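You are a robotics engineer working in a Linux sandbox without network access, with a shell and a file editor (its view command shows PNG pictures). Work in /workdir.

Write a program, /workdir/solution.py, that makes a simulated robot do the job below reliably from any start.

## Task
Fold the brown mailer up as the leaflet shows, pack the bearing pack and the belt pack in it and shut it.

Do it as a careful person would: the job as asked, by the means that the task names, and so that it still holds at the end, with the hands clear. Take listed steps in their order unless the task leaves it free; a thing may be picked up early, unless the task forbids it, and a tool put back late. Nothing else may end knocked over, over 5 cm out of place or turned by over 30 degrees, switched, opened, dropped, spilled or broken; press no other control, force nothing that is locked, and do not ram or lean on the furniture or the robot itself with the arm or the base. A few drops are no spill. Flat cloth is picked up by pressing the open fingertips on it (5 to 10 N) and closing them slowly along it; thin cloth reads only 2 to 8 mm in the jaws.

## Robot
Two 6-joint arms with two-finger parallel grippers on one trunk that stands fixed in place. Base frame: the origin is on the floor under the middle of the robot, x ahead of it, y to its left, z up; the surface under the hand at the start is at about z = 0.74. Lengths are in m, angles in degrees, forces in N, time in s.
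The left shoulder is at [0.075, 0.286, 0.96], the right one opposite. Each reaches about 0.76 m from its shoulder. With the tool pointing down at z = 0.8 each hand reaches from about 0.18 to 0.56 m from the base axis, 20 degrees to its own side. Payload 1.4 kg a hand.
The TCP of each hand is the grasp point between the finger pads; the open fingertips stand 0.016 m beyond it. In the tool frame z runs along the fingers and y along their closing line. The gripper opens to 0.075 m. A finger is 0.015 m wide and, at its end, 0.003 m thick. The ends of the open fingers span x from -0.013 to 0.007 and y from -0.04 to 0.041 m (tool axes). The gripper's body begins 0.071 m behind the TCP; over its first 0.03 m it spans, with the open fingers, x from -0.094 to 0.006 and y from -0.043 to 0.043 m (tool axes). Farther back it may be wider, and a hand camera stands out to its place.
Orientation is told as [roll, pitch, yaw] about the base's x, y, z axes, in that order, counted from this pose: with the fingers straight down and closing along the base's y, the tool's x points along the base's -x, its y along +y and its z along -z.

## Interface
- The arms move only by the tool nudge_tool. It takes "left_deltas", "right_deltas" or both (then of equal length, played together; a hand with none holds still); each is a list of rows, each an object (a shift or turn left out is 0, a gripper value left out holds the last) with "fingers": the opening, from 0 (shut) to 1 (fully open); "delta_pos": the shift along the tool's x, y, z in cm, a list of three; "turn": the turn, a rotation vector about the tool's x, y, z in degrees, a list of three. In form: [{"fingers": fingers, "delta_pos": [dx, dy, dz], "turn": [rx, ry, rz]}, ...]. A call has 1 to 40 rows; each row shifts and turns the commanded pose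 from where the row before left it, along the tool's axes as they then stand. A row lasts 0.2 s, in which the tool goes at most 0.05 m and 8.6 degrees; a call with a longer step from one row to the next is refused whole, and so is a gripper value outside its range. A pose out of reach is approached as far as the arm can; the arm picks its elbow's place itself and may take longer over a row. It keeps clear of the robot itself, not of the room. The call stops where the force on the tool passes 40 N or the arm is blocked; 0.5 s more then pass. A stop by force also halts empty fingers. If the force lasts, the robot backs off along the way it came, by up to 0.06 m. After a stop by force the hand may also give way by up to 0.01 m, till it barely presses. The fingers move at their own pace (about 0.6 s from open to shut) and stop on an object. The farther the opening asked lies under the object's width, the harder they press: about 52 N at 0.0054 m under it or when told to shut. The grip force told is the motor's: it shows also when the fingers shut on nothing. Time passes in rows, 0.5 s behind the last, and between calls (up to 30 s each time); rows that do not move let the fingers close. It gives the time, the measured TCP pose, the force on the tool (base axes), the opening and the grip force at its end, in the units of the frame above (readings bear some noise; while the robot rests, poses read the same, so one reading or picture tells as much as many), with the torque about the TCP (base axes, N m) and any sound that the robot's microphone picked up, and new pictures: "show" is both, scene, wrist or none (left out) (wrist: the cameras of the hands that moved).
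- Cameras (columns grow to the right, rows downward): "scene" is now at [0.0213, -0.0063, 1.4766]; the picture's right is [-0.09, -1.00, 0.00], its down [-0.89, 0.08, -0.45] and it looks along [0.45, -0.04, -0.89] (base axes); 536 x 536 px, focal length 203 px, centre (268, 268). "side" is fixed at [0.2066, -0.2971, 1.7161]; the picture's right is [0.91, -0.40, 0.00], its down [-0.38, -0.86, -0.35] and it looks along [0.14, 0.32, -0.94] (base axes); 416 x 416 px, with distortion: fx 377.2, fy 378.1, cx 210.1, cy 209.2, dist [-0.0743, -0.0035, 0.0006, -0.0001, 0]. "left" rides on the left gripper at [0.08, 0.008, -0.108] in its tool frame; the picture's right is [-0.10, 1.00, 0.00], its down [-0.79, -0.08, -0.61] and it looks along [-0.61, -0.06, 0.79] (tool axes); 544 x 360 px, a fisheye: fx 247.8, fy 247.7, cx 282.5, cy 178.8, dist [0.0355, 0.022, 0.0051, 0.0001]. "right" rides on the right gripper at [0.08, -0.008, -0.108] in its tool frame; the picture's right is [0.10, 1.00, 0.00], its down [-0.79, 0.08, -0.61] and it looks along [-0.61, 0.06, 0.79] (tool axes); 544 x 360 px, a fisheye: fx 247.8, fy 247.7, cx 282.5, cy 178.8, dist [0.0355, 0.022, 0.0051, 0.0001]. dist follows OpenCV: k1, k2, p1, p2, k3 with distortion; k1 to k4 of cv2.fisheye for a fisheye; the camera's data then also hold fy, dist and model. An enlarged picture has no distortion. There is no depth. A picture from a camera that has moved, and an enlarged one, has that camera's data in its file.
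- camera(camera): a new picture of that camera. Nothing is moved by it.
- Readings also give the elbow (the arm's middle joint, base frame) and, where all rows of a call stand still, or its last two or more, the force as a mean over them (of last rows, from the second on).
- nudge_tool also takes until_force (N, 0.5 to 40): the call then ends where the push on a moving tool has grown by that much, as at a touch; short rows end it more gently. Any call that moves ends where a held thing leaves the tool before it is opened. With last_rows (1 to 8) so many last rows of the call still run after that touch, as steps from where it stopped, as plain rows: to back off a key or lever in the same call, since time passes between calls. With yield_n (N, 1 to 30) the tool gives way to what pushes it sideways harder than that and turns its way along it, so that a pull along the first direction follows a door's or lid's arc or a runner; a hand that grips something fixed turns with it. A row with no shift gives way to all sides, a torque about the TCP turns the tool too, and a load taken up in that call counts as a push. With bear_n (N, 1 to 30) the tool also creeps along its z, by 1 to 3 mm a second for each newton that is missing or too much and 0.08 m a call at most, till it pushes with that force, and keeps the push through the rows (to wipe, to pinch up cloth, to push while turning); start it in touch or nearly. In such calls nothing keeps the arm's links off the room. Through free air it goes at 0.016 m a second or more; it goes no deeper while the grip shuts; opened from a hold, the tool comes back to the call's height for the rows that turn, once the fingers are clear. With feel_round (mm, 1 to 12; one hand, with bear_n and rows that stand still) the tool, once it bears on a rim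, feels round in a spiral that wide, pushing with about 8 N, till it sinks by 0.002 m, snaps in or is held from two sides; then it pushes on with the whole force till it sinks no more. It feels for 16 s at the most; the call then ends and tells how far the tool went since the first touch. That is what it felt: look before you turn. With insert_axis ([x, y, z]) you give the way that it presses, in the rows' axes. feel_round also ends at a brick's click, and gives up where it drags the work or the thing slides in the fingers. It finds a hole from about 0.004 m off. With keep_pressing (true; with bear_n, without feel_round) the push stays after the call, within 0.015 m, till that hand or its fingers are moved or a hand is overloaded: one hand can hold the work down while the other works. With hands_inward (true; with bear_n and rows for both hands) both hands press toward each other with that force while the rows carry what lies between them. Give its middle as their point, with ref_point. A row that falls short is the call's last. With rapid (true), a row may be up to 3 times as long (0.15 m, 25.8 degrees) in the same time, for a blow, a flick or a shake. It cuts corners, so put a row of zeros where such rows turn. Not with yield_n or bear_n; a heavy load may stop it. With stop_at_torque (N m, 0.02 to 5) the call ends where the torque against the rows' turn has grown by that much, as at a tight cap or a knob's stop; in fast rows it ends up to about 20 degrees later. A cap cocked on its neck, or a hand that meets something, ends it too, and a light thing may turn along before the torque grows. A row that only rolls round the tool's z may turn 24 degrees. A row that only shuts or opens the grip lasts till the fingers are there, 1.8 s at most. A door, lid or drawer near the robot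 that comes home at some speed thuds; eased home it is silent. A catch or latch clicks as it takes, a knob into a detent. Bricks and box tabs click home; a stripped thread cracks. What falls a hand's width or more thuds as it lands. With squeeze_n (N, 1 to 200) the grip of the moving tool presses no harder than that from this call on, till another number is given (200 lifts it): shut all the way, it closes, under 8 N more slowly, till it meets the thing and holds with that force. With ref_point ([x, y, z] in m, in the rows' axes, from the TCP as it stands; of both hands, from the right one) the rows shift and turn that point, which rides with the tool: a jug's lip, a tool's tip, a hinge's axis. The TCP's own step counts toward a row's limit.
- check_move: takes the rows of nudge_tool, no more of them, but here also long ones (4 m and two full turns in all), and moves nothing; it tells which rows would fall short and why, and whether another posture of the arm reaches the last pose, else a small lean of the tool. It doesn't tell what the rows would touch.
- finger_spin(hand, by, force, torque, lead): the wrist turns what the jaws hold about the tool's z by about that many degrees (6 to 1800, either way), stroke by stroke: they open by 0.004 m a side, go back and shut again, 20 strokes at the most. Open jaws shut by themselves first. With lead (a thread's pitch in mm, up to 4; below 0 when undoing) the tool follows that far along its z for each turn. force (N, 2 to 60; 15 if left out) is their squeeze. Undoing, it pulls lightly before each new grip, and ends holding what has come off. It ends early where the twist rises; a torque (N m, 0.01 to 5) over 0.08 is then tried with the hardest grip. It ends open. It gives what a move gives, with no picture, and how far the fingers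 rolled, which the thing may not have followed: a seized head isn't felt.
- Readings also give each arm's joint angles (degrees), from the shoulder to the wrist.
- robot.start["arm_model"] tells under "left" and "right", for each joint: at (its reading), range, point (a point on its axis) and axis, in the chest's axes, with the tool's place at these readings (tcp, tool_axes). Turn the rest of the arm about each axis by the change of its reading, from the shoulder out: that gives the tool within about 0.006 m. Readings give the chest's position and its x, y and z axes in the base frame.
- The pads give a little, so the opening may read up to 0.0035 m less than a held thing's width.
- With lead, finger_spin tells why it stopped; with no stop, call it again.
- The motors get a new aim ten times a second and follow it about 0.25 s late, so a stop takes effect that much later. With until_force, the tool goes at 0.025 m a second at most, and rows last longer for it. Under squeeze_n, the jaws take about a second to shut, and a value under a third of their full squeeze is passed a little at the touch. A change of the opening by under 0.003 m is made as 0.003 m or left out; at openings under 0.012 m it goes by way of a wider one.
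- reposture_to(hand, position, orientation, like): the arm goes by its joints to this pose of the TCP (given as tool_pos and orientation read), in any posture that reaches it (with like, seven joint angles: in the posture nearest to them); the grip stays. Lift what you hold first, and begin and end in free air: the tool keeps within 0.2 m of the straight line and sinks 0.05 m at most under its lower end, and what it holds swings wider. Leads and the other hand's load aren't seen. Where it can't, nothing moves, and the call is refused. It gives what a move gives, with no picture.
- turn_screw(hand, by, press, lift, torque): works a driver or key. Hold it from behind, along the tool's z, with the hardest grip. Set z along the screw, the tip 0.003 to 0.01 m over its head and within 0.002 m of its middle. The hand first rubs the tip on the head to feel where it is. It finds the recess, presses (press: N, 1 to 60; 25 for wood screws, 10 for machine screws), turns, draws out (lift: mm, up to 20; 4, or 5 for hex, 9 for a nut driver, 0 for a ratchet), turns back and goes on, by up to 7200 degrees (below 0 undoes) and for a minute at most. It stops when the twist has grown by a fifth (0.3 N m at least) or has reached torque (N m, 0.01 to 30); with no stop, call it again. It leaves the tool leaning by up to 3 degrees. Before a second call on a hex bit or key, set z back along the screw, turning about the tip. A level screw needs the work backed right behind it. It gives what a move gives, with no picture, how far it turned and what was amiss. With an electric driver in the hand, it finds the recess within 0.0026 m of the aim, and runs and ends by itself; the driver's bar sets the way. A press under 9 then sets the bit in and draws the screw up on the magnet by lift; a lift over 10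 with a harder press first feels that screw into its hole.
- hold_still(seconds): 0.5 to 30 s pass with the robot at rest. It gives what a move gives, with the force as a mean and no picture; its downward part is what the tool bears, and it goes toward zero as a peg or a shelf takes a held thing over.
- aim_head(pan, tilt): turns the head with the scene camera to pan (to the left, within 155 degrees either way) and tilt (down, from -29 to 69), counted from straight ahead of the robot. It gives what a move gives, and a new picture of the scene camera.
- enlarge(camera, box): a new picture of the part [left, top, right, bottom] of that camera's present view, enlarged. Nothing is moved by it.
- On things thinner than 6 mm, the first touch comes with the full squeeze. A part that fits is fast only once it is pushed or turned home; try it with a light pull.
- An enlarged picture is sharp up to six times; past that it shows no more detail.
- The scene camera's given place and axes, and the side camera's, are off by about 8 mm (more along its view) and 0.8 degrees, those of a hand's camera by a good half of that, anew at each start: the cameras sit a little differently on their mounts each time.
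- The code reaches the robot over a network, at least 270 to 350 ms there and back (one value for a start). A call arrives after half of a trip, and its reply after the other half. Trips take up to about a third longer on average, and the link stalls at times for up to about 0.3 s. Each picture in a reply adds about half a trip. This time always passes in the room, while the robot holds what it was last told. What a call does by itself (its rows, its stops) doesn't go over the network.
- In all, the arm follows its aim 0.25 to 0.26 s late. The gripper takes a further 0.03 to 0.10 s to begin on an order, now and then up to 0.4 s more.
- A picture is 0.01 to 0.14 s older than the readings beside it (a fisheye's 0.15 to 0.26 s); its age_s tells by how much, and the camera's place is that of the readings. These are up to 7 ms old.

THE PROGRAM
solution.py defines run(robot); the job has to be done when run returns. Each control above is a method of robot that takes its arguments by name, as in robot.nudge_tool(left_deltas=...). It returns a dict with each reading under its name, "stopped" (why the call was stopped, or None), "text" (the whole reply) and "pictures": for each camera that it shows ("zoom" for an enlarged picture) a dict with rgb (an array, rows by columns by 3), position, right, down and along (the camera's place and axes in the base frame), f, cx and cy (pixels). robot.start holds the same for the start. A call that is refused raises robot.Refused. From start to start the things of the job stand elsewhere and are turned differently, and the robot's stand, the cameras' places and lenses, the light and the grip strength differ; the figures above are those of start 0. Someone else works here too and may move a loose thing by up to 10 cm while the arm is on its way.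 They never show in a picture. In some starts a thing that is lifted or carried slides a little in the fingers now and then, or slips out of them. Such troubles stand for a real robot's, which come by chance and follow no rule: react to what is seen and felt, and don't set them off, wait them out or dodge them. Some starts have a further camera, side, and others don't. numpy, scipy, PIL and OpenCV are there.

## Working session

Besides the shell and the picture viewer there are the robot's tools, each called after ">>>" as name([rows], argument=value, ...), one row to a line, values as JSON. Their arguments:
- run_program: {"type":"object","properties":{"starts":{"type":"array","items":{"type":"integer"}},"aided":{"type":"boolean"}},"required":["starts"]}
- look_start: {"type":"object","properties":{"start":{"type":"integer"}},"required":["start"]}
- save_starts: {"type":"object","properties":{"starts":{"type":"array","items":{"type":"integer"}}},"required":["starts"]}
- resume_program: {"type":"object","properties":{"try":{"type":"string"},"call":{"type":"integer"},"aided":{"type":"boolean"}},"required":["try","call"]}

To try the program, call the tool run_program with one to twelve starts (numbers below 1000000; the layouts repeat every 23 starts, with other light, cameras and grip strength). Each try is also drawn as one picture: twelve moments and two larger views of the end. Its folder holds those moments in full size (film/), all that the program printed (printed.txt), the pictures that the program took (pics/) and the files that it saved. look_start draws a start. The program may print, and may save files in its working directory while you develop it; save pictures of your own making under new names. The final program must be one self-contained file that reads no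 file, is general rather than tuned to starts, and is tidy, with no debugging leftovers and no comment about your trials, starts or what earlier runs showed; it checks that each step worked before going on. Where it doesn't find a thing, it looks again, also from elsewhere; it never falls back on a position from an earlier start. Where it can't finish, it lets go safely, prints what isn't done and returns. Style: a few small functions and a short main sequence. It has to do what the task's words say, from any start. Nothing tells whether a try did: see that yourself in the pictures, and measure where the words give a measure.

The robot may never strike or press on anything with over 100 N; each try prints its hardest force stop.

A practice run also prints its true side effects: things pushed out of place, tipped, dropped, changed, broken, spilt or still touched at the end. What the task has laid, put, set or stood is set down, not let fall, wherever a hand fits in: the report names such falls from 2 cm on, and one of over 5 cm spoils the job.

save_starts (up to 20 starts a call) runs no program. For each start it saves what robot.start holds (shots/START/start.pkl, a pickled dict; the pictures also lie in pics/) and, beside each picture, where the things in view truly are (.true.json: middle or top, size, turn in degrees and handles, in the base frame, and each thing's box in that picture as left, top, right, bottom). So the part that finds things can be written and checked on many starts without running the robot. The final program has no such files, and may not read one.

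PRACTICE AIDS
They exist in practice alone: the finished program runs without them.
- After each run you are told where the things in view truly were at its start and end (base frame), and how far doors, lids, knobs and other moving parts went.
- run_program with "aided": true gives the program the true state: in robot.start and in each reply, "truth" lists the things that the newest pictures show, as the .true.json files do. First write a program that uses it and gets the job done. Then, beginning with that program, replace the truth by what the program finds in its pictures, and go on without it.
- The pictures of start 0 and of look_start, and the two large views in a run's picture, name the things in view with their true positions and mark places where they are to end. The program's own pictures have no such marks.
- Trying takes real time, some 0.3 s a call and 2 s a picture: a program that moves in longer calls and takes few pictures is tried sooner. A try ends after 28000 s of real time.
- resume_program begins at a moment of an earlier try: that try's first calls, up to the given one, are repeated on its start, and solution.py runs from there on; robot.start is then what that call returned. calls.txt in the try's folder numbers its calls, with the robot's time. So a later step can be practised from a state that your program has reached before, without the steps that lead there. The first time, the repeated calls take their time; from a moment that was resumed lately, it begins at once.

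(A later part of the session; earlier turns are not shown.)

```bash
cd /workdir; cat src/45_table.py src/47_plan.py src/50_setup.py src/70_packs.py
```

```text
# ---------------------------------------------------------------- the table, and dragging the mailer about on it
# Places on the table are complex numbers here.

def flat(points):
    return points[..., 0] + 1j * points[..., 1]


def raised(place, height):
    return np.stack(np.broadcast_arrays(np.real(place), np.imag(place), height), -1)


class Table:
    """The table's front edge and right end, and the room on it."""

    def __init__(self, views, box):
        green = np.any([is_table(*from_above(view, box.origin[2])) for view in views], 0).astype('uint8')
        _, labels, stats, _ = cv2.connectedComponentsWithStats(cv2.morphologyEx(green, cv2.MORPH_OPEN, np.ones((5, 5))))
        top = labels == 1 + stats[1:, cv2.CC_STAT_AREA].argmax()
        hull = flat(cv2.convexHull(GRID[top].astype('float32'))[:, 0].astype(float))
        sides = np.roll(hull, -1) - hull
        inward = 1j * sides / abs(sides)
        front = (abs(sides) * ((hull / inward).real > 0)).argmax()
        self.inward, self.edge = inward[front], (hull[front] / inward[front]).real - CELL / 2
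        self.end = np.percentile((flat(GRID[top]) / self.inward).imag, 0.3)
        under_card = np.isfinite(box.first_hit(box.origin + 1e5 * Z, np.c_[GRID.reshape(-1, 2), np.zeros(top.size)]))
        self.free = top | (self.depth(flat(GRID)) < 8) | (cv2.dilate(under_card.reshape(top.shape).astype('uint8'), np.ones((7, 7))) > 0)
        self.clear(0, 0)

    def depth(self, places):
        """How far behind the front edge."""
        return (places / self.inward).real - self.edge

    def from_end(self, places):
        """How far to the left of the right end, where a wall stands."""
        return (places / self.inward).imag - self.end

    def clear(self, place, radius):
        self.free |= abs(flat(GRID) - place) < radius
        outside, inside = (cv2.distanceTransform(mask.astype('uint8'), cv2.DIST_L2, 5) for mask in (self.free, ~self.free))
        self.distances = CELL * (outside - inside)

    def room(self, places, height=0):
        """How far it is to the nearest thing that is not to be moved; such things are low, or lean away."""
        index = [np.clip(((part - first) / CELL + 0.5).astype(int), 0, size - 1)
                 for part, first, size in zip((places.real, places.imag), GRID[0, 0], GRID.shape)]
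        return np.minimum(self.distances[tuple(index)] + 0.25 * height, self.from_end(places))


GYRATION, DRAG_FORCE, CARD_FRICTION = 150, 6, 0.35
DRAG_SPOTS = np.array([complex(x, y) for x in range(-180, 181, 30) for y in range(-30, 31, 30) if abs(x) != 90] +
                      [complex(x, y) for x in range(-60, 61, 30) for y in (-85, 80, 125, 155, 185)])


def footprint(box):
    """Points of the mailer's outline seen from above, from its centre of mass."""
    hull = cv2.convexHull(box.local(box.edges()[0])[:, :2].astype('float32'))[:, 0]
    return flat(border(cv2.approxPolyDP(hull, 3, True)[:, 0].astype(float), 22)[0] - box.middle())


def centre_and_turn(box):
    return flat(box.point(box.middle())), flat(box.axes[:, 0])


def room_for(cell, places):
    return np.min([cell.table.room(places)] + [abs(places - flat(pack.origin)) - 40 for pack in cell.packs.values()], 0)


def way_to_go(centre, turn, goal):
    """About how far the mailer has yet to be dragged; turning it also shifts it."""
    goal_centre, goal_turn = centre_and_turn(goal)
    shift, swing = abs(centre - goal_centre), 125 * abs(np.angle(turn / goal_turn))
    return np.maximum(shift, swing) + 0.3 * (shift + swing)


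def plan_stroke(cell, goal):
    """The best stroke of one fingertip, behind which the card trails: the hand, the tip's path and the mailer after it."""
    table, box = cell.table, cell.box
    centre, turn = centre_and_turn(box)
    spots = DRAG_SPOTS[(DRAG_SPOTS.imag < 40) | (box.folds.get('back', 0) < 5)]
    lever = (spots - flat(box.middle()))[:, None, None]
    pull, length = np.exp(1j * np.radians(np.arange(0, 360, 15)))[:, None], np.r_[0:320:10]
    rate = (pull * lever.conj()).imag / (abs(lever) ** 2 + GYRATION ** 2) + 1e-9
    turns = turn * np.exp(1j * rate * length)
    centres = centre + (pull - 1j * rate * lever) * (turns - turn) / (1j * rate)
    tips = centres + turns * lever
    rooms = np.min([room_for(cell, centres + turns * point) for point in footprint(box)], 0)
    safe = ((rooms >= min(14, rooms[0, 0, 0] - 3)) & (table.depth(centres) > min(60, table.depth(centre) - 3))
            & (table.depth(tips) > 12) & (table.from_end(tips) > 90))
    costs = []
    for arm in cell.arms.values():
        reach = tips - flat(arm.shoulder)
        fine = safe & (abs(reach) > 220) & (abs(reach) < 620) & (table.room(tips + 60 * reach / abs(reach)) > 25)
        for height, force in ((45, 0), (CARD, DRAG_FORCE)):
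            fine[fine] = arm.margin(reaching(arm, raised(tips[fine], box.origin[2] + height), force * raised(CARD_FRICTION * (pull * turns)[fine], -1))) > 4
        costs.append(np.where(np.cumprod(fine, -1), way_to_go(centres, turns, goal) + 0.03 * length + 0.01 * abs(reach), np.inf))
    hand, spot, way, end = np.unravel_index(np.argmin(costs), np.shape(costs))
    if end == 0:
        raise Failed('there is no room to move the mailer')
    after = box.changed((0, 0, np.degrees(np.angle(turns[spot, way, end] / turn))))
    after.origin += raised(centres[spot, way, end] - centre_and_turn(after)[0], 0)
    return SIDES[hand], tips[spot, way, :end + 1], after


def reaching(arm, point, force=NO_FORCE):
    """A way to a point with the sail away from the shoulder, leaning back as far as the distance needs.  Takes arrays too."""
    reach = flat(point - arm.shoulder)
    angles = np.stack([np.angle(reach, deg=True) - 90, np.interp(abs(reach), (430, 630), (0, 38))], -1)
    return Way(point, Rotation.from_euler('ZX', angles, degrees=True).as_matrix() @ tool(), force, SHUT)


def drag(cell, side, path):
    """Presses a fingertip on the card and draws it along the path."""
    arm = cell.arms[side]
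    points = [raised(place, cell.box.origin[2] + CARD) for place in (*path, 1.6 * path[-1] - 0.6 * path[-2])]
    cell.fly({side: [reaching(arm, points[0] + 45 * Z)]})
    cell.move(side, *[reaching(arm, points[0] + height * Z, -force * Z) for height, force in ((10, 0), (0, 0), (0, 0), (0, DRAG_FORCE))], pace=12)
    offset = (arm.pose()[0] - points[0]) * (1, 1, 0)
    cell.move(side, *[reaching(arm, b + offset, DRAG_FORCE * (CARD_FRICTION * unit(b - a) - Z)) for a, b in zip(points, points[1:])],
              reaching(arm, points[-1] + offset, DRAG_FORCE * (CARD_FRICTION * unit(points[-1] - points[-2]) - Z)),
              reaching(arm, points[-1] + offset), reaching(arm, points[-1] + offset + 45 * Z), pace=15)
    cell.park(side)


def drag_toward(cell, goal):
    side, path, after = plan_stroke(cell, goal)
    drag(cell, side, path)
    cell.box = after
    cell.track()


# ---------------------------------------------------------------- choosing where to work

Method = namedtuple('Method', 'work side sequels', defaults=((),))      # a sequel must be done in the same place
Frames = namedtuple('Frames', 'origin axes')
ENOUGH, AMPLE = 4, 8


def stacked(boxes):
    return Frames(np.array([box.origin for box in boxes]), np.array([box.axes for box in boxes]))


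def frames_at(cell, places, turns):
    """Frames on the table at the places, with their X along the turns."""
    return Frames(raised(places, cell.box.origin[2]), Rotation.from_rotvec(np.angle(turns)[:, None] * Z).as_matrix())


def frame_of(frames, index):
    return Box(frames.origin[index], bearing(*frames.axes[index, :2, 1]))


def rehearse(method):
    """The ways that a method sends the hand at work and its helper, but for those that are near others."""
    frame = Box((0, 0, 0), 90, {'back': 85, 'lid': 6})
    hands, chosen = (Rehearsal(method.side, frame), Rehearsal(-method.side, frame)), []
    method.work(*hands)
    for hand in hands:
        marks = np.array([way.tip + vec([0, 0, 0], [0, 0, -HAND], [100, 0, -128]) @ way.tool.T for way in hand.ways])
        apart = np.full(len(marks), np.inf)
        while apart.max(initial=0) > 35:
            chosen.append((hand.side, hand.ways[apart.argmax()]))
            apart = np.minimum(apart, np.linalg.norm(marks - marks[apart.argmax()], axis=2).max(1))
    return chosen


def comfort(cell, method, frames):
    """For each of some places of the mailer, how much the hands have to spare in a method, in degrees or 3 mm."""
    table = cell.table
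    worst = np.max([comfort(cell, sequel, frames) for sequel in method.sequels] or [np.full(len(frames.origin), 20.0)], 0)
    for side, way in rehearse(method):
        left = np.flatnonzero(worst > -10)
        arm, way = cell.arms[side], placed(Frames(frames.origin[left], frames.axes[left]), side, way)
        points = arm.outline(way, arm.inverse(way.tip, way.tool))
        room = np.minimum(table.room(flat(points), points[..., 2] - cell.box.origin[2]).min(0), table.from_end(flat(points[-2:])).min(0) - 65)
        worst[left] = np.min([worst[left], arm.margin(way), room / 3], 0)
    return worst


def best_method(cell, methods):
    """The method that the hands can do best where the mailer lies now, and its comfort."""
    comforts = [comfort(cell, method, stacked([cell.box]))[0] for method in methods]
    return methods[np.argmax(comforts)], max(comforts)


def best_place(cell, jobs):
    """A place for the mailer that serves the first job and many of the next, and is not far to go.  Also tells how many."""
    table, box = cell.table, cell.box
    depth, along, turn = (part.ravel() for part in np.meshgrid(np.arange(5, 330, 10), np.arange(100, 800, 20), np.arange(-180, 180, 10)))
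    origins, turns = (table.edge + depth + 1j * (table.end + along)) * table.inward, table.inward * np.exp(1j * np.radians(turn - 90))
    centres = origins + turns * flat(box.middle())
    free = (np.min([room_for(cell, centres + turns * point) for point in footprint(box)], 0) > 16) & (table.depth(centres) > 45)
    frames, distance = frames_at(cell, origins[free], turns[free]), way_to_go(centres[free], turns[free], box)
    best, worst, left = (-np.inf, None, 0), np.full(free.sum(), 14.0), np.arange(free.sum())
    for count, job in enumerate(jobs, 1):
        some = Frames(frames.origin[left], frames.axes[left])
        worst[left] = np.minimum(worst[left], np.max([comfort(cell, method, some) for method in job.methods], 0))
        left = left[worst[left] > (ENOUGH if count == 1 else AMPLE - 1)]
        if not len(left):
            break
        scores = 150 * count + 40 * worst[left] - distance[left]
        index = left[scores.argmax()]
        best = max(best, (scores.max(), index, count))
    if not best[2]:
        raise Failed('there is no place on the table where both hands reach the mailer')
    return frame_of(frames, best[1]).changed(folds=box.folds), best[2]


def carry_toward(cell, goal):
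    """Takes the mailer by its front wall and slides it toward the goal, as far as the better hand can."""
    shift = np.r_[(goal.origin - cell.box.origin)[:2], wrap(goal.heading - cell.box.heading)]
    frames = [cell.box.changed(share * shift) for share in np.linspace(0, 1, 13)]
    paths = {side: [placed(frame, side, on_front_wall(Hand(cell, side))) for frame in frames] for side in SIDES}
    spare = {side: np.minimum.accumulate([cell.arms[side].margin(way) for way in paths[side]]) for side in SIDES}
    side = max(SIDES, key=lambda side: np.clip(spare[side], 0, AMPLE).sum())
    count = max(1, (spare[side] > 1).sum())
    hold_front_wall(Hand(cell, side), 0)
    cell.move(side, *paths[side][:count], pace=15)
    cell.box = frames[count - 1]
    release_front_wall(Hand(cell, side))
    cell.track()


def bring_within_reach(cell, jobs):
    """Moves the mailer, if need be, to where the first job can be done, and returns the method for it."""
    can_carry, too_late = cell.box.folds.get('front', 0) > 60, cell.box.is_settled(('wing', RIGHT)) and cell.box.folds['lid'] > 15
    if best_method(cell, jobs[0].methods)[1] < ENOUGH + can_carry and not too_late:
        goal, count = best_place(cell, jobs)
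        for stroke in range(16):
            least = np.minimum.accumulate([best_method(cell, job.methods)[1] for job in jobs[:count]])
            if least[-1] > ENOUGH + 1 or least[0] > ENOUGH and (stroke > 8 or way_to_go(*centre_and_turn(cell.box), goal) < 20):
                break
            (carry_toward if can_carry else drag_toward)(cell, goal)
        else:
            raise Failed('the mailer could not be brought to its place')
    return best_method(cell, jobs[0].methods)[0]


# ---------------------------------------------------------------- getting ready

def find_blank(cell):
    """Finds the flat blank from the head, turning the head to other directions if need be."""
    for pan in (None, -10, -50, 30):
        if pan is not None:
            cell.head = View(cell.robot.aim_head(pan=pan, tilt=62)['pictures']['scene'])
        share, box = search_mailer(cell.overview(), Box((400, 0, 740), 0))
        if share > 0.5:
            view = cell.look(box.point(MIDDLE), 270)
            sighting = sight_blank(view, box)
            if sighting:
                cell.sightings.append((box, view, *sighting))
                return recalibrate(cell)
    raise Failed('the flat mailer was not found')


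def recalibrate(cell):
    last = cell.sightings[-1][0]
    cell.head_errors, cell.box = adjust(cell.sightings, cell.arms, cell.head_errors, 740)
    cell.sightings = [(cell.box if box is last else box, *rest) for box, *rest in cell.sightings]
    for arm in cell.arms.values():
        arm.aim = Way(*arm.pose())


LOOKOUTS = [((50, -50, 140), tool(0, 0, 0)), ((110, -20, 120), tool(10, 0, 35)), ((70, 10, 110), tool(90, 35, 0)),
            ((50, -70, 120), tool(55, 0, -15)), ((30, -70, 130), tool(-5, 30, 0))]


def calibrate(cell, side, lookouts):
    """Looks at the blank from the hand in several postures and fits the arm's errors.  Returns the views."""
    arm, views = cell.arms[side], []
    toward = (cell.box.point(MIDDLE) - arm.shoulder) * (1, 1, 0)
    spot = arm.shoulder + unit(toward) * np.clip(np.linalg.norm(toward) - 30, 360, 450)
    frame = Box((*spot[:2], cell.box.origin[2]), bearing(*toward[:2]) - 40 * side)
    for point, axes in lookouts:
        Hand(cell, side, frame).fly(Way(vec(*point), axes, grip=OPEN))
        views.append(cell.look_from_hand(side))
        sighting = sight_blank(views[-1], cell.box)
        if sighting:
            cell.sightings.append((cell.box, views[-1], *sighting))
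            if sum(view.arm is arm for _, view, *_ in cell.sightings) == 1:
                recalibrate(cell)
    cell.park(side)
    recalibrate(cell)
    return views


def get_ready(cell):
    for side in SIDES:
        cell.repose(side)
    find_blank(cell)
    views = calibrate(cell, RIGHT, LOOKOUTS) + calibrate(cell, LEFT, LOOKOUTS)
    views = [view.correct(view.arm.errors) for view in views] + [cell.overview()]
    cell.table = Table(views, cell.box)
    find_packs(cell, views, PACKS)


# ---------------------------------------------------------------- the packs
# A pack is gripped across its width, with the hand leaning along its length.

LEANS, PACKING_LEAN = (0, 18, 33, 40), 33


def over_pack(lean, height, grip=None):
    return Way(vec(0, 0, height), tool(90, lean), grip=grip)


def reach_down(lean):
    return lambda hand, helper=None: hand.move(over_pack(lean, 70, OPEN), over_pack(lean, 8))


def grasp_comfort(cell, side, lean, frames):
    """The hand's comfort over some places of a pack.  It is less where the hand leans toward the mailer."""
    camera = flat(frames.origin + side * (100 + 1.5 * lean) * frames.axes[..., 0])
    apart = abs(camera - flat(cell.box.origin)) if cell.box.folds.get('back', 0) > 45 else np.inf
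    return np.minimum(comfort(cell, Method(reach_down(lean), side), frames), np.maximum((apart - 150) / 3, ENOUGH - 1))


def grasp_frame(cell, name, side, lean):
    """The pack's frame, turned end for end if that suits the hand better, and the hand's comfort there."""
    frames = [cell.packs[name].changed((0, 0, turn)) for turn in (0, 180)]
    comforts = grasp_comfort(cell, side, lean, stacked(frames))
    return frames[comforts.argmax()], comforts.max()


def find_packs(cell, views, names):
    """Notes where those of the named packs lie that the views show.  Tells whether they showed all."""
    found = {name: sight_pack(views, PACKS[name], cell.box.origin[2]) for name in names}
    for name in filter(found.get, names):
        cell.packs[name] = found[name]
        cell.table.clear(flat(found[name].origin), 70)
    return all(found.values())


def look_for_pack(cell, name):
    """Looks where a pack lay last, then from the parked hands, then all over the table."""
    def views():
        if name in cell.packs:
            yield cell.look(cell.packs[name].origin, 200)
        yield from map(cell.look_from_hand, SIDES)
        yield from (cell.look(vec(420, y, cell.box.origin[2]), 300) for y in (0, -350, 350))
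        for side in SIDES:
            for x, y in ((330, 420), (430, 300), (330, 150)):
                cell.fly({side: [Way(vec(x, -y * side, 980), POINTING_DOWN, grip=OPEN)]})
                yield cell.look_from_hand(side)
            cell.park(side)

    if not any(find_packs(cell, [view], [name]) for view in views()):
        raise Failed(f'the {name} was not found')
    cell.park(*SIDES)


def check_hold(hand, name):
    if abs(hand.arm.opening - PACKS[name].width) > 7:
        raise Failed(f'the {name} is not in the hand')


def pick_up(cell, name, side, lean):
    """Goes over the pack till the hand's camera shows it right below, and lifts it."""
    for _ in range(4):
        hand = Hand(cell, side, grasp_frame(cell, name, side, lean)[0])
        hand.fly(over_pack(lean, 70, OPEN))
        if not find_packs(cell, [cell.look_from_hand(side)], [name]):
            raise Failed(f'the {name} is not where it was')
        if np.linalg.norm(cell.packs[name].origin - hand.frame.origin) < 25:
            break
    hand = Hand(cell, side, grasp_frame(cell, name, side, lean)[0])
    hand.move(over_pack(lean, 35), over_pack(lean, 20), over_pack(lean, 3), over_pack(lean, 3), pace=12)
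    hand.move(over_pack(lean, 3, SHUT), over_pack(lean, 3))
    check_hold(hand, name)
    hand.move(over_pack(lean, 38))


def set_down(hand, name, lean, height):
    """Carries the held pack over the origin of the hand's frame, at a height, and lowers it there."""
    hand.move(over_pack(lean, height), pace=35)
    check_hold(hand, name)
    hand.move(over_pack(lean, 15), over_pack(lean, 2), over_pack(lean, 2), pace=12)
    hand.move(over_pack(lean, 2, PACKS[name].width + 12), over_pack(lean, 2))
    hand.move(over_pack(lean, max(height, 70)))
    hand.park()
    hand.cell.packs[name] = hand.frame


def put_aside(cell, name, route, least=-1000):
    """Moves a pack to a free spot as far as need be from the mailer's route, and turns it handily for packing."""
    places = flat(GRID[::5, ::5]).ravel()
    others = [abs(places - flat(pack.origin)) - 50 for other, pack in cell.packs.items() if other != name]
    places = places[(np.min([cell.table.room(places), *others], 0) > 50) & (cell.table.depth(places) > 45)]
    places, turns = (part.ravel() for part in np.meshgrid(places, np.exp(1j * np.radians([-70, -35, 0, 35, 70]))))
    worth = np.minimum(abs(places[:, None] - route).min(1), 335) - 0.1 * abs(places - flat(cell.packs[name].origin))
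    plans = []
    for side in SIDES:
        frames = frames_at(cell, places, side * turns * (flat(cell.arms[side].shoulder) - places))
        for_packing = grasp_comfort(cell, side, PACKING_LEAN, frames)
        for lean in LEANS:
            ease = np.minimum(np.minimum(for_packing, grasp_comfort(cell, side, lean, frames)), grasp_frame(cell, name, side, lean)[1])
            scores = np.where(ease > ENOUGH + 1, worth + 4 * np.minimum(ease, 10) - lean / 2, -np.inf)
            plans.append((scores.max(), side, lean, frame_of(frames, scores.argmax())))
    score, side, lean, spot = max(plans, key=lambda plan: plan[0])
    if score > least:
        pick_up(cell, name, side, lean)
        hand = Hand(cell, side, spot)
        hand.fly(over_pack(lean, 38))
        set_down(hand, name, lean, 38)


def make_room(cell, jobs):
    """Puts aside the packs that lie where the flat blank has to go."""
    trial, route, jobs = copy.copy(cell), [centre_and_turn(cell.box)[0]], jobs[1:]
    trial.packs = {}
    while jobs:
        goal, count = best_place(trial, jobs)
        route.append(centre_and_turn(goal)[0])
        trial.box, jobs = goal.changed(folds={name: fold for job in jobs[:count] for name, fold in job.folds.items()}), jobs[count:]
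    for name, pack in list(cell.packs.items()):
        apart = abs(flat(pack.origin) - np.array(route)).min()
        if apart < 295:
            look_for_pack(cell, name)
            put_aside(cell, name, np.array(route), apart + 20)
    return True


def reach_berths(hand, helper):
    hand.move(*[Way(vec(x, 0, height), tool(0, PACKING_LEAN), grip=60) for x in (-30, 30) for height in (5, 85)])


def is_packed(cell, name):
    """Whether a pack's colour is seen inside the mailer."""
    view, pack = cell.look(cell.box.origin, 150), PACKS[name]
    points = cell.box.point([(x, y, CARD + PACK_HEIGHT) for x in range(-76, 77, 2) for y in range(-48, 49, 2)])
    return 4 * pack.is_its_colour(*view.sample(view.project(points))).sum() > 0.15 * pack.length * pack.width


def draw_from_wall(hand):
    hand.press(PACK_HEIGHT * Z, tool(90, 33), 4, SHUT)
    hand.move(*[Way(vec(x, 0, PACK_HEIGHT), tool(90, 33), vec(1.5, 0, -4)) for x in (10, 80)], pace=12)
    hand.leave(50)


def make_handy(cell, name):
    """Finds a pack, shifts it if no hand can grip it well where it lies, and returns the hand that is to pack it."""
    def best_hand():
        return max((grasp_frame(cell, name, side, PACKING_LEAN)[1], side) for side in SIDES)

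    look_for_pack(cell, name)
    if best_hand()[0] < ENOUGH + 2 and cell.table.from_end(flat(cell.packs[name].origin)) < 100:
        draw_from_wall(Hand(cell, RIGHT, Box(cell.packs[name].origin, np.angle(cell.table.inward, deg=True) + 180)))
        look_for_pack(cell, name)
    if best_hand()[0] < ENOUGH:
        put_aside(cell, name, flat(cell.box.origin[None]))
    if best_hand()[0] < 0:
        raise Failed(f'the {name} is out of reach')
    return best_hand()[1]


def stow(cell, jobs):
    """Fetches a pack and lays it in the mailer, carrying it low and round the lid.  Tells whether it lies there."""
    name = jobs[0].name
    if not is_packed(cell, name):
        side = make_handy(cell, name)
        bring_within_reach(cell, [jobs[0]._replace(methods=[Method(reach_berths, side)]), *jobs[1:]])
        pick_up(cell, name, side, PACKING_LEAN)
        x, y, _ = cell.box.local(cell.packs[name].origin)
        round_lid = ([(np.sign(x) * 250, 60, 38)] if y > 60 else []) + [(np.sign(x) * 190, -10, 38)]
        ways = [placed(cell.box, side, Way(vec(*point) * (side, 1, 1), tool(0, PACKING_LEAN))) for point in round_lid]
        cell.fly({side: [way for way in ways if cell.arms[side].margin(way) > 2] or [cell.parking(side)]})
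        cell.track()
        cell.move(side, cell.arms[side].aim._replace(tip=cell.arms[side].aim.tip * (1, 1, 0) + (cell.box.origin[2] + 85) * Z))
        set_down(Hand(cell, side, Box(cell.box.point((PACKS[name].berth, 0, CARD)), cell.box.heading - 90 * side)), name, PACKING_LEAN, 82)
        cell.track()
        if not is_packed(cell, name):
            return False
    cell.packs.pop(name, None)
    return True
```

```bash
cd /workdir; cat src/30_vision.py; cat dev/mk.py; cat dev/clr.py; cat dev/g.sh
```

```text
# ---------------------------------------------------------------- pictures

def table_colour(red, blue, light):
    """The greenest of the colours that fill a good part of a picture."""
    plausible = (light > 4.1) & (red > -0.3) & (red < 0.2) & (blue > -0.5) & (blue < -0.13)
    if plausible.sum() < 500:
        return -0.1, -0.3, 4.8
    centre = np.sort(red[plausible])[min(red.size // 60, plausible.sum() // 2)]
    for _ in range(3):
        near = plausible & (abs(red - centre) < 0.05)
        centre = np.median(red[near])
    return [np.median(part[near]) for part in (red, blue, light)]


class View:
    """A picture with its camera.  `red` and `blue` are log colour ratios, counted from the table's green."""

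    def __init__(self, picture, arm=None):
        self.lens = {key: picture.get(key) for key in ('f', 'fy', 'cx', 'cy', 'dist', 'model')}
        self.told = 1000 * vec(*picture['position']), np.c_[picture['right'], picture['down'], picture['along']]
        self.arm, self.joints, self.hand = arm, arm and arm.joints, arm and arm.as_read
        self.eye, self.axes = self.told
        logs = np.log(cv2.GaussianBlur(picture['rgb'].astype('float32'), (0, 0), 0.7) + 4)
        self.light, red, blue = logs[..., 1], logs[..., 0] - logs[..., 1], logs[..., 2] - logs[..., 1]
        table = table_colour(red, blue, self.light)
        self.red, self.blue, self.table_light = red - table[0], blue - table[1], table[2]

    def correct(self, errors):
        """Sets the camera's true place, from its arm's errors or from its own shift and turn."""
        eye, axes = self.told
        if self.arm:
            (told_tip, told_tool), (tip, true_tool) = self.hand, self.arm.pose(self.joints, errors)
            eye = tip + true_tool @ ((eye - told_tip) @ told_tool + errors[4])
            self.eye, self.axes = eye, true_tool @ spin(errors[5]) @ told_tool.T @ axes
        else:
            self.eye, self.axes = eye + errors[0], spin(errors[1]) @ axes
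        return self

    def project(self, points):
        x, y, z = np.moveaxis((points - self.eye) @ self.axes, -1, 0)
        lens = self.lens
        if lens['model'] == 'fisheye':
            radius = np.hypot(x, y) + 1e-9
            angle = np.arctan2(radius, z)
            scale = angle * np.polyval([*lens['dist'][::-1], 1], angle ** 2) / radius
        else:
            scale = 1 / np.maximum(z, 1)
        return np.stack([lens['cx'] + lens['f'] * x * scale, lens['cy'] + (lens['fy'] or lens['f']) * y * scale], -1)

    def sample(self, pixels, *channels):
        where = [pixels[..., 1] - 0.5, pixels[..., 0] - 0.5]
        return [map_coordinates(getattr(self, name), where, order=1, cval=np.nan) for name in channels or ('red', 'blue', 'light')]


def is_table(red, blue, light):
    return (abs(red) < 0.1) & (abs(blue) < 0.12) & (light > 3.3)


def is_card(red, blue, light):
    return (red > 0.29) & (red < 0.62) & (blue < -0.06) & (blue > -0.42) & (light > 3.2)


CELL = 3
GRID = np.stack(np.meshgrid(np.arange(-100, 900, CELL), np.arange(-900, 800, CELL), indexing='ij'), -1)


def from_above(view, height):
    """The view's colours on a level grid."""
    return view.sample(view.project(np.dstack([GRID, np.full(GRID.shape[:2], height)])))


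def search_mailer(view, box, turn=180):
    """The place and heading at which the mailer, folded like `box`, fits the picture best, and the share of it that does."""
    height, middle = box.origin[2] + CARD, box.point(MIDDLE)
    colours = from_above(view, height)
    evidence = is_card(*colours).astype('float32') - is_table(*colours)
    half, best = 100, (0, box)
    for heading in box.heading + np.arange(-turn, turn, 4):
        turned = Box(middle - spin((heading - 90) * Z) @ MIDDLE, heading, box.folds)
        shape = np.zeros((2 * half + 1, 2 * half + 1), 'float32')
        for name, (axes, origin) in turned.frames().items():
            rays = origin + PANELS[name].outline @ axes[:, :2].T - view.eye
            corners = (view.eye + rays * (height - view.eye[2]) / rays[:, 2:] - middle) / CELL + half
            cv2.fillPoly(shape, [np.round(corners[:, 1::-1]).astype('int32')], 1)
        scores = cv2.filter2D(evidence, -1, 2 * shape - cv2.dilate(shape, np.ones((11, 11))), borderType=cv2.BORDER_CONSTANT)
        spot = np.unravel_index(scores.argmax(), scores.shape)
        if scores[spot] / shape.sum() > best[0]:
            best = scores[spot] / shape.sum(), turned.changed((*GRID[spot] - middle[:2], 0))
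    return best


Pack = namedtuple('Pack', 'length width berth is_its_colour')
PACK_HEIGHT = 17
PACKS = {'belt pack': Pack(70, 48, 27, lambda red, blue, light: (blue > 0.4) & (red < 0.05)),
         'bearing pack': Pack(64, 38, -30, lambda red, blue, light: (red > 0.64) & (blue < -0.3))}


def pack_outlines(view, pack, level):
    """Outlines on a level of what has a pack's colour: by itself, and with the pale label and glare next to it."""
    red, blue, light = from_above(view, level)
    own = pack.is_its_colour(red, blue, light).astype('uint8')
    pale = (blue + 0.3 * red > 0.1) & (light > view.table_light - 0.45) & (cv2.dilate(own, np.ones((23, 23))) > 0)
    masks = [cv2.morphologyEx(mask, cv2.MORPH_CLOSE, np.ones((size, size))) for mask, size in ((own, 11), (own | pale, 3))]
    return [[cv2.convexHull(GRID[c[:, 0, 1], c[:, 0, 0]].astype('float32'))
             for c in cv2.findContours(mask, cv2.RETR_EXTERNAL, cv2.CHAIN_APPROX_NONE)[0] if len(c) > 30] for mask in masks]


def sight_pack(views, pack, height):
    """The frame of what is most like a pack on the table, X along its length.  Its footprint is what its outline
    covers both at its foot and at its top."""
    best, least = None, 22
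    ring = np.array([(x * (pack.length / 2 + 25), y * (pack.width / 2 + 25), 0) for x in (-1, -0.5, 0, 0.5, 1) for y in (-1, 1)])
    for view in views:
        for feet, tops in zip(pack_outlines(view, pack, height), pack_outlines(view, pack, height + PACK_HEIGHT)):
            for area, common in (cv2.intersectConvexConvex(foot, top) for foot in feet for top in tops):
                if area > 0.6 * pack.length * pack.width:
                    centre, size, angle = cv2.minAreaRect(common)
                    frame = Box((*centre, height), angle + 90 * (size[0] > size[1]))
                    misfit = (abs(max(size) + 2 - pack.length) + abs(min(size) + 2 - pack.width) + 25 * (1 - area / np.prod(size))
                              + np.linalg.norm(frame.origin - view.eye) / view.lens['f'] * 3)
                    if misfit < least and is_table(*view.sample(view.project(frame.point(ring)))).mean() > 0.25:
                        best, least = frame, misfit
    return best


Match = namedtuple('Match', 'index face normal pixel')


def edge_points(box, match):
    points, _, faces = box.edges()
    return points[match.index] + faces[match.index] * match.face[:, None]


def match_outline(view, box, reach, is_beyond):
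    """Pairs points of the box's silhouette with the steps from card to what lies beyond, within `reach` pixels of them."""
    points, outward, faces = box.edges()
    pixels = view.project(points)
    along = unit(view.project(points + np.cross(outward, faces)) - pixels)
    normal = along[:, ::-1] * (1, -1)
    normal *= np.sign(((view.project(points + outward) - pixels) * normal).sum(1, keepdims=True))
    face = CARD / 2 * np.sign(((view.project(points + faces) - pixels) * normal).sum(1))
    points = points + faces * face[:, None]
    index = np.flatnonzero(np.isinf(box.first_hit(view.eye, points + 3 * outward)) & np.isinf(box.first_hit(view.eye, points + 7 * outward)))
    pixels, normal, offsets = view.project(points[index]), normal[index], np.arange(-reach - 3, reach + 3.1, 0.5)
    colours = view.sample(pixels[:, None] + normal[:, None] * offsets[:, None])
    red = np.nan_to_num(colours[0])
    step = np.where(is_card(*colours)[:, :-12] & is_beyond(*colours)[:, 12:], red[:, 4:-8] - red[:, 8:-4], 0)
    near = abs(offsets[6:-6] - offsets[6:-6][(step - 0.002 * abs(offsets[6:-6])).argmax(1), None]) < 2.1
    weight = np.maximum(step * near, 0) ** 2
    found = weight.max(1) > 0.08 ** 2
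    offset = (weight @ offsets[6:-6])[found] / weight.sum(1)[found] + 0.35
    return Match(index[found], face[index][found], normal[found], pixels[found] + normal[found] * offset[:, None])


def misfit(view, points, match):
    return ((view.project(points) - match.pixel) * match.normal).sum(1)


def sight_blank(view, box):
    """Finds the flat blank's outline in a view whose camera is known only roughly: its points and their pixels."""
    probe, nudge = copy.copy(view), np.zeros(6)

    def residuals(nudge):
        probe.eye, probe.axes = view.eye + nudge[:3], spin(nudge[3:]) @ view.axes
        return np.r_[misfit(probe, points, match), nudge / (15, 15, 15, 4, 4, 4)]

    for reach in (40, 25, 12, 6, 3, 3):
        match = match_outline(probe, box, reach, is_table)
        points = edge_points(box, match)
        nudge = least_squares(residuals, nudge, loss='cauchy', f_scale=max(0.7, reach / 5)).x
        errors = residuals(nudge)[:-6]
    good = abs(errors) < 1.5
    if good.sum() < 70 or good.mean() < 0.8:
        return None
    keep = np.flatnonzero(good)[::max(1, good.sum() // 90)]
    return box.local(points[keep]), Match(*(part[keep] for part in match))


class Likeness:
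    """Scores how well a mailer explains a picture: by the card that it covers, and by the dark lines of its cut edges."""

    def __init__(self, view):
        self.view = view
        lines = cv2.morphologyEx(view.light, cv2.MORPH_BLACKHAT, np.ones((7, 7)))
        self.card = cv2.morphologyEx(((view.red > 0.31) & (view.light > 2.9)).astype('uint8'), cv2.MORPH_CLOSE, np.ones((5, 5))) > 0
        self.table = is_table(view.red, view.blue, view.light) & ~self.card
        self.worth = (1.3 * self.card - 0.7 * self.table - 0.3).astype('float32')
        self.lines = cv2.GaussianBlur(np.clip(4 * lines - 0.5, 0, 1) * self.card, (0, 0), 2)

    def cover(self, box):
        mask = np.zeros(self.card.shape, 'uint8')
        for name, (axes, origin) in box.frames().items():
            corners = np.round(8 * self.view.project(origin + PANELS[name].outline @ axes[:, :2].T) - 4).astype('int32')
            cv2.fillPoly(mask, [corners], 1, shift=3)
        return mask

    def score(self, box):
        points, outward, _ = (part[IS_CUT] for part in box.edges())
        facing = np.clip(2 * dot(outward, unit(self.view.eye - points)), 0, 1) * (box.first_hit(self.view.eye, points + outward) > 1)
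        column, row = np.clip(self.view.project(points), 0, vec(*self.card.shape[::-1]) - 1).astype(int).T
        return cv2.sumElems(self.worth * self.cover(box))[0] + 40 * facing @ self.lines[row, column]

    def flaw(self, box):
        """The share of the mailer's area that is seen to be table, or by which the card is seen to reach beyond it."""
        cover, margin = self.cover(box), np.ones((9, 9))
        blobs = cv2.connectedComponents(self.card.astype('uint8'))[1]
        beyond = np.isin(blobs, blobs[self.card & (cover > 0)]) & (cv2.dilate(cover, margin, iterations=4) > cv2.dilate(cover, margin))
        beyond &= cv2.dilate(self.table.astype('uint8'), margin, iterations=2) > 0
        return ((self.table & (cv2.erode(cover, margin) > 0)).sum() + beyond.sum()) / max(1, cover.sum())


def fit_mailer(view, box, worked, alone):
    """Fits the mailer's place and its folds to a picture; the creases just worked on may have any angle,
    and the others may have given a little, unless the first are to be fitted alone.  Returns None where the picture belies the fit."""
    def moved(change):
        return box.changed(change[:3], {name: box.folds.get(name, 0) + turn for name, turn in zip(creases, change[3:])})

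    def merit(guess):
        return likeness.score(guess) - sum(abs(guess.folds[name] - expected.get(name, 0)) * (1.5 if name in worked else 5) for name in creases)

    likeness, expected = Likeness(view), box.folds
    creases = [name for name in PANELS if (name in worked or name in expected and not alone) and not box.is_settled(name)]
    doubts = [15] * 3 + [1.5 if name == 'front' or 'ear' in name[0] else 15 for name in creases]
    for side in (side for side in SIDES if ('inner', side) in creases and ('inner', side) in worked):
        box = max((box.changed(folds={('outer', side): outer, ('rim', side): 0.42 * curl, ('inner', side): 0.58 * curl})
                   for outer in range(20, 91, 10) for curl in (0, 60, 90, 120, 179)), key=merit)
    for reaches, stride in (((25, 12), 5), ((8, 4), 3), ((3,), 1.5)):
        for reach in reaches:
            match = match_outline(view, box, reach, lambda red, blue, light: red < 0.25)
            box = moved(least_squares(lambda change: np.r_[misfit(view, edge_points(moved(change), match), match), change / doubts],
                                      np.zeros(len(doubts)), loss='cauchy', f_scale=max(0.7, reach / 5), max_nfev=6).x)
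        for name in creases:
            angles = [box.folds[name] + stride * step for step in range(-3, 4)]
            if stride > 4:
                angles += list(range(-50, 125, 5) if name in worked else expected[name] + np.arange(-30, 21, 5))
            box = max((box.changed(folds={name: angle}) for angle in angles), key=merit)
    return box if likeness.flaw(box) < 0.03 and likeness.card[likeness.cover(box) > 0].mean() > 0.35 else None


ARM_DOUBT = vec([1, 1.5, 1.5], [2.5, 2.5, 2.5], [5, 5, 5], [1, 1, 1], [4, 4, 4], [0.5, 0.5, 0.5])
HEAD_DOUBT = vec([10, 10, 15], [0.9, 0.9, 0.9])


def adjust(sightings, arms, head_errors, table):
    """Fits the arms' and cameras' errors, the table's height and the blank's places to all sightings.
    Each sighting is (box, view, points of the blank, match).  Returns the head's errors and the last box."""
    boxes = list({id(box): box for box, *_ in sightings}.values())
    doubts = np.vstack([HEAD_DOUBT, ARM_DOUBT, ARM_DOUBT, [[60, 60, 20]] * len(boxes)])

    def unpack(values):
        rows = values[1:].reshape(-1, 3) * doubts
        placed = {id(box): Box((*box.origin[:2] + shift[:2], table + 5 * values[0]), box.heading + shift[2])
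                  for box, shift in zip(boxes, rows[14:])}
        return {None: rows[:2], arms[RIGHT]: rows[2:8], arms[LEFT]: rows[8:14]}, placed

    def residuals(values):
        errors, placed = unpack(values)
        return np.concatenate([values] + [
            (0.3 if view.arm else 0.6) * misfit(view.correct(errors[view.arm]), placed[id(box)].point(points), match)
            for box, view, points, match in sightings])

    known = np.vstack([head_errors, arms[RIGHT].errors, arms[LEFT].errors, np.zeros((len(boxes), 3))])
    errors, placed = unpack(least_squares(residuals, np.r_[0, (known / doubts).ravel()], max_nfev=8).x)
    for arm in arms.values():
        arm.errors = errors[arm]
    return errors[None], placed[id(boxes[-1])]


"""python3 dev/mk.py experiment.py [RUN checkpoint] -> solution.py (dev build)"""
import sys,glob,base64,zlib,pickle
src=''.join(open(f).read() for f in sorted(glob.glob('/workdir/src/*.py')))
state='None'
if len(sys.argv)>2:
    run=glob.glob(f'/workdir/runs/{sys.argv[2]}*')[-1]; raw=open(f'{run}/ck_{sys.argv[3]}.pkl','rb').read()
    state=repr(base64.b64encode(zlib.compress(raw)).decode()); print('resume',run.split('/')[-1],'call',pickle.loads(raw)['n'])
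out=src+open('/workdir/dev/hook.py').read()+f'\nSTATE = {state}\n'+open('/workdir/dev/common.py').read()+open(sys.argv[1]).read()
compile(out,'solution.py','exec'); open('/workdir/solution.py','w').write(out)
if len(sys.argv)>2:
    import os,types,traceback; os.chdir('/tmp'); g={}; exec(compile(out,'solution.py','exec'),g)
    import numpy as np,itertools; BP=np.array(list(itertools.product((-90,6),(-57,57),(-86,-112)))+list(itertools.product((72,104),(-22,22),(-110,-145)))); lowest=[99]
    worst=[99,None]; said=[]
    def play(self,steps,**kw):
        for s,st in steps.items():
            a=self.arms[s]
            for w in st:
                m=a.margin(w)
                low=(w.tip+BP@w.tool.T)[:,2].min()-740
                if low<lowest[0]: lowest[:]=round(low),a.name,self.box.local(w.tip).round()
                if m<worst[0]: worst[:]=m,(a.name,self.box.local(w.tip).round())
            a.aim=st[-1]; a.joints=a.solve(a.aim)
            g_=[w.grip for w in st if w.grip is not None]
            if g_: a.opening=g_[-1]
    def check(self,side,ways):
        for w in ways:
            m=self.arms[side].margin(w)
            if m<2 and not said.append(1) and len(said)<5: print('UNREACHABLE',self.arms[side].name,self.box.local(w.tip).round(),self.arms[side].solve(w).round(), 'line',[f.lineno for f in traceback.extract_stack() if f.filename=='solution.py'])
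    C=g['Cell']; C.play=play; C.check_reach=check; C.look=C.overview=C.track=C.look_from_hand=lambda *a,**k:None; g['drag_toward']=lambda c,goal:setattr(c,'box',Box_(goal.origin,goal.heading,c.box.folds)); Box_=g['Box']; g['find_packs']=g['look_for_pack']=lambda *a:True; flip=itertools.cycle((False,True)); g['is_packed']=lambda *a:next(flip); g['save']=g['J']=g['check_hold']=lambda *a,**k:None; g['Arm'].learn_lag=g['Hand'].check_grip=lambda *a:None
    try: g['run'](types.SimpleNamespace(start={},Refused=Exception))
    except Exception: print('DRY:',traceback.format_exc()[-500:])
    print('dry run: worst margin %.0f'%worst[0],worst[1],'lowest body',lowest)
exec(open('/tmp/ld.py').read())
from scipy.spatial import cKDTree, ConvexHull
def hullpts(P,sp=3):
    P=np.array(P,float); out=[]
    for s in ConvexHull(P).simplices:
        a,b,c=P[s]; n=int(max(np.linalg.norm(a-b),np.linalg.norm(a-c),np.linalg.norm(b-c))/sp)+1
        out+=[a+(b-a)*i/n+(c-a)*j/n for i in range(n+1) for j in range(n+1-i)]
    return np.unique(np.round(np.array(out)/2)*2,axis=0)
def boxp(x,y,z): return [(a,b,c) for a in x for b in y for c in z]
LV=[(0,-6,2),(12,-15,3),(27,-28,5),(45,-45,13),(58,-65,20),(68,-94,25),(86,-94,37)]
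def lev(d,xs,t): return [(6,0,-d),(xs,0,-d),(6,t*.6,-d),(max(xs/2,-25),t,-d),(xs,min(t,3+max(d-50,0)),-d)]
FING=np.vstack([hullpts(lev(*a)+lev(*b),2.5) for a,b in zip(LV,LV[1:])])
BODY={'base':hullpts(boxp((-90,6),(-57,57),(-86,-112)),4),'cam':np.vstack([hullpts(boxp((72,104),(-22,14),(-110,-145)),4),hullpts(boxp((6,90),(-8,4),(-118,-128)),4)]),
 'wrist':hullpts([(-44+33*cos(a),33*sin(a),z) for a in range(0,360,45) for z in (-112,-215)],5)}
def parts(way,grip):
    f=np.vstack([FING+(0,grip/2,0),(FING+(0,grip/2,0))*(1,-1,1)])
    P={'tip':f[f[:,2]>-13],'finger':f[(f[:,2]<=-13)&(f[:,2]>-50)],'sail':f[f[:,2]<=-50],**BODY}
    return {k:way.tip+v@way.tool.T for k,v in P.items()}
PP={n:np.c_[(np.argwhere(STENCILS[n][::4,::4])[:,::-1]*4-600)/2.,np.zeros(STENCILS[n][::4,::4].sum())] for n in PANELS}
B0=Box((0,0,0),90)
def nm(k): return k if isinstance(k,str) else k[0].replace(' ear','E')+'RL'[k[1]<0]
def clr(way,folds,side=1,grip=None,other=None,lim=7):
    g=way.grip if grip is None else grip; P=parts(placed(B0,side,way),g or 0); out=[]
    for n,(ax,o) in Box((0,0,0),90,folds).frames().items():
        T=cKDTree(PP[n]@ax.T+o)
        for k,p in P.items():
            d,i=T.query(p,distance_upper_bound=lim+1.5); j=d.argmin()
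            if d[j]<lim+1.5: out.append(f'{k}-{nm(n)} {d[j]-1.5:.0f}')
    for k,p in P.items():
        if k not in('tip','finger') and p[:,2].min()<18: out.append(f'{k}-TABLE {p[:,2].min():.0f}')
    if other is not None:
        Q=np.vstack(list(parts(placed(B0,-side,other),other.grip or 0).values())); d=cKDTree(Q).query(np.vstack(list(P.values())),distance_upper_bound=40)[0].min()
        if d<40: out.append(f'HANDS {d:.0f}')
    return ', '.join(out)
def both(kind,v): return {(kind,1):v,(kind,-1):v}
from scipy.ndimage import distance_transform_edt
DM={n:(distance_transform_edt(~STENCILS[n])/2).astype('float32') for n in PANELS}
def thin(p,sp): return p[np.unique(np.round(p/sp).astype(int),axis=0,return_index=True)[1]]
FT=thin(FING,4); BT=thin(np.vstack(list(BODY.values())),7)
def gap(way,folds,skip=(),grip=None,dmin=0,frames=None):
    """least distance of the right hand (beyond dmin from the tip) to the card and the table"""
    g=(way.grip if grip is None else grip) or 0; f=FT[FT[:,2]<=-dmin]+(0,g/2,0); P=way.tip+np.vstack([f,f*(1,-1,1),BT])@way.tool.T
    best=(P[len(f)*2:,2].min()-12,'table')
    for n,(ax,o) in (frames or Box((0,0,0),90,folds).frames()).items():
        if n in skip: continue
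        L=(P-o)@ax; u,v=np.clip(L[:,:2]*2+600.5,0,1199).astype(int).T
        best=min(best,(float(np.hypot(DM[n][v,u],L[:,2]).min()-1.5),nm(n)))
    return best
ARMS={s:Arm(s) for s in SIDES}
for a in ARMS.values(): a.opening=0
def reach(way,side=1,box=Box((420,0,740),0)): return float(ARMS[side].margin(placed(box,side,way)))
#!/bin/bash
# g.sh RUN START [from-checkpoint-regex]
awk -v pat="${3:-.}" '$0 ~ pat {on=1} on' runs/$1_start$2/log.txt | grep -E "TRUE|^--|PRINT|STOPPED|Error|Failed|!!|pick|share|seen|wall|carry|goal|ready|DONE|drag" | grep -vE "TRUE *(back=-?[0-9]+)? *$" | sed -E 's/  +/ /g; s/\[.*stopped.*row/row/' | cut -c1-${W:-170}
```

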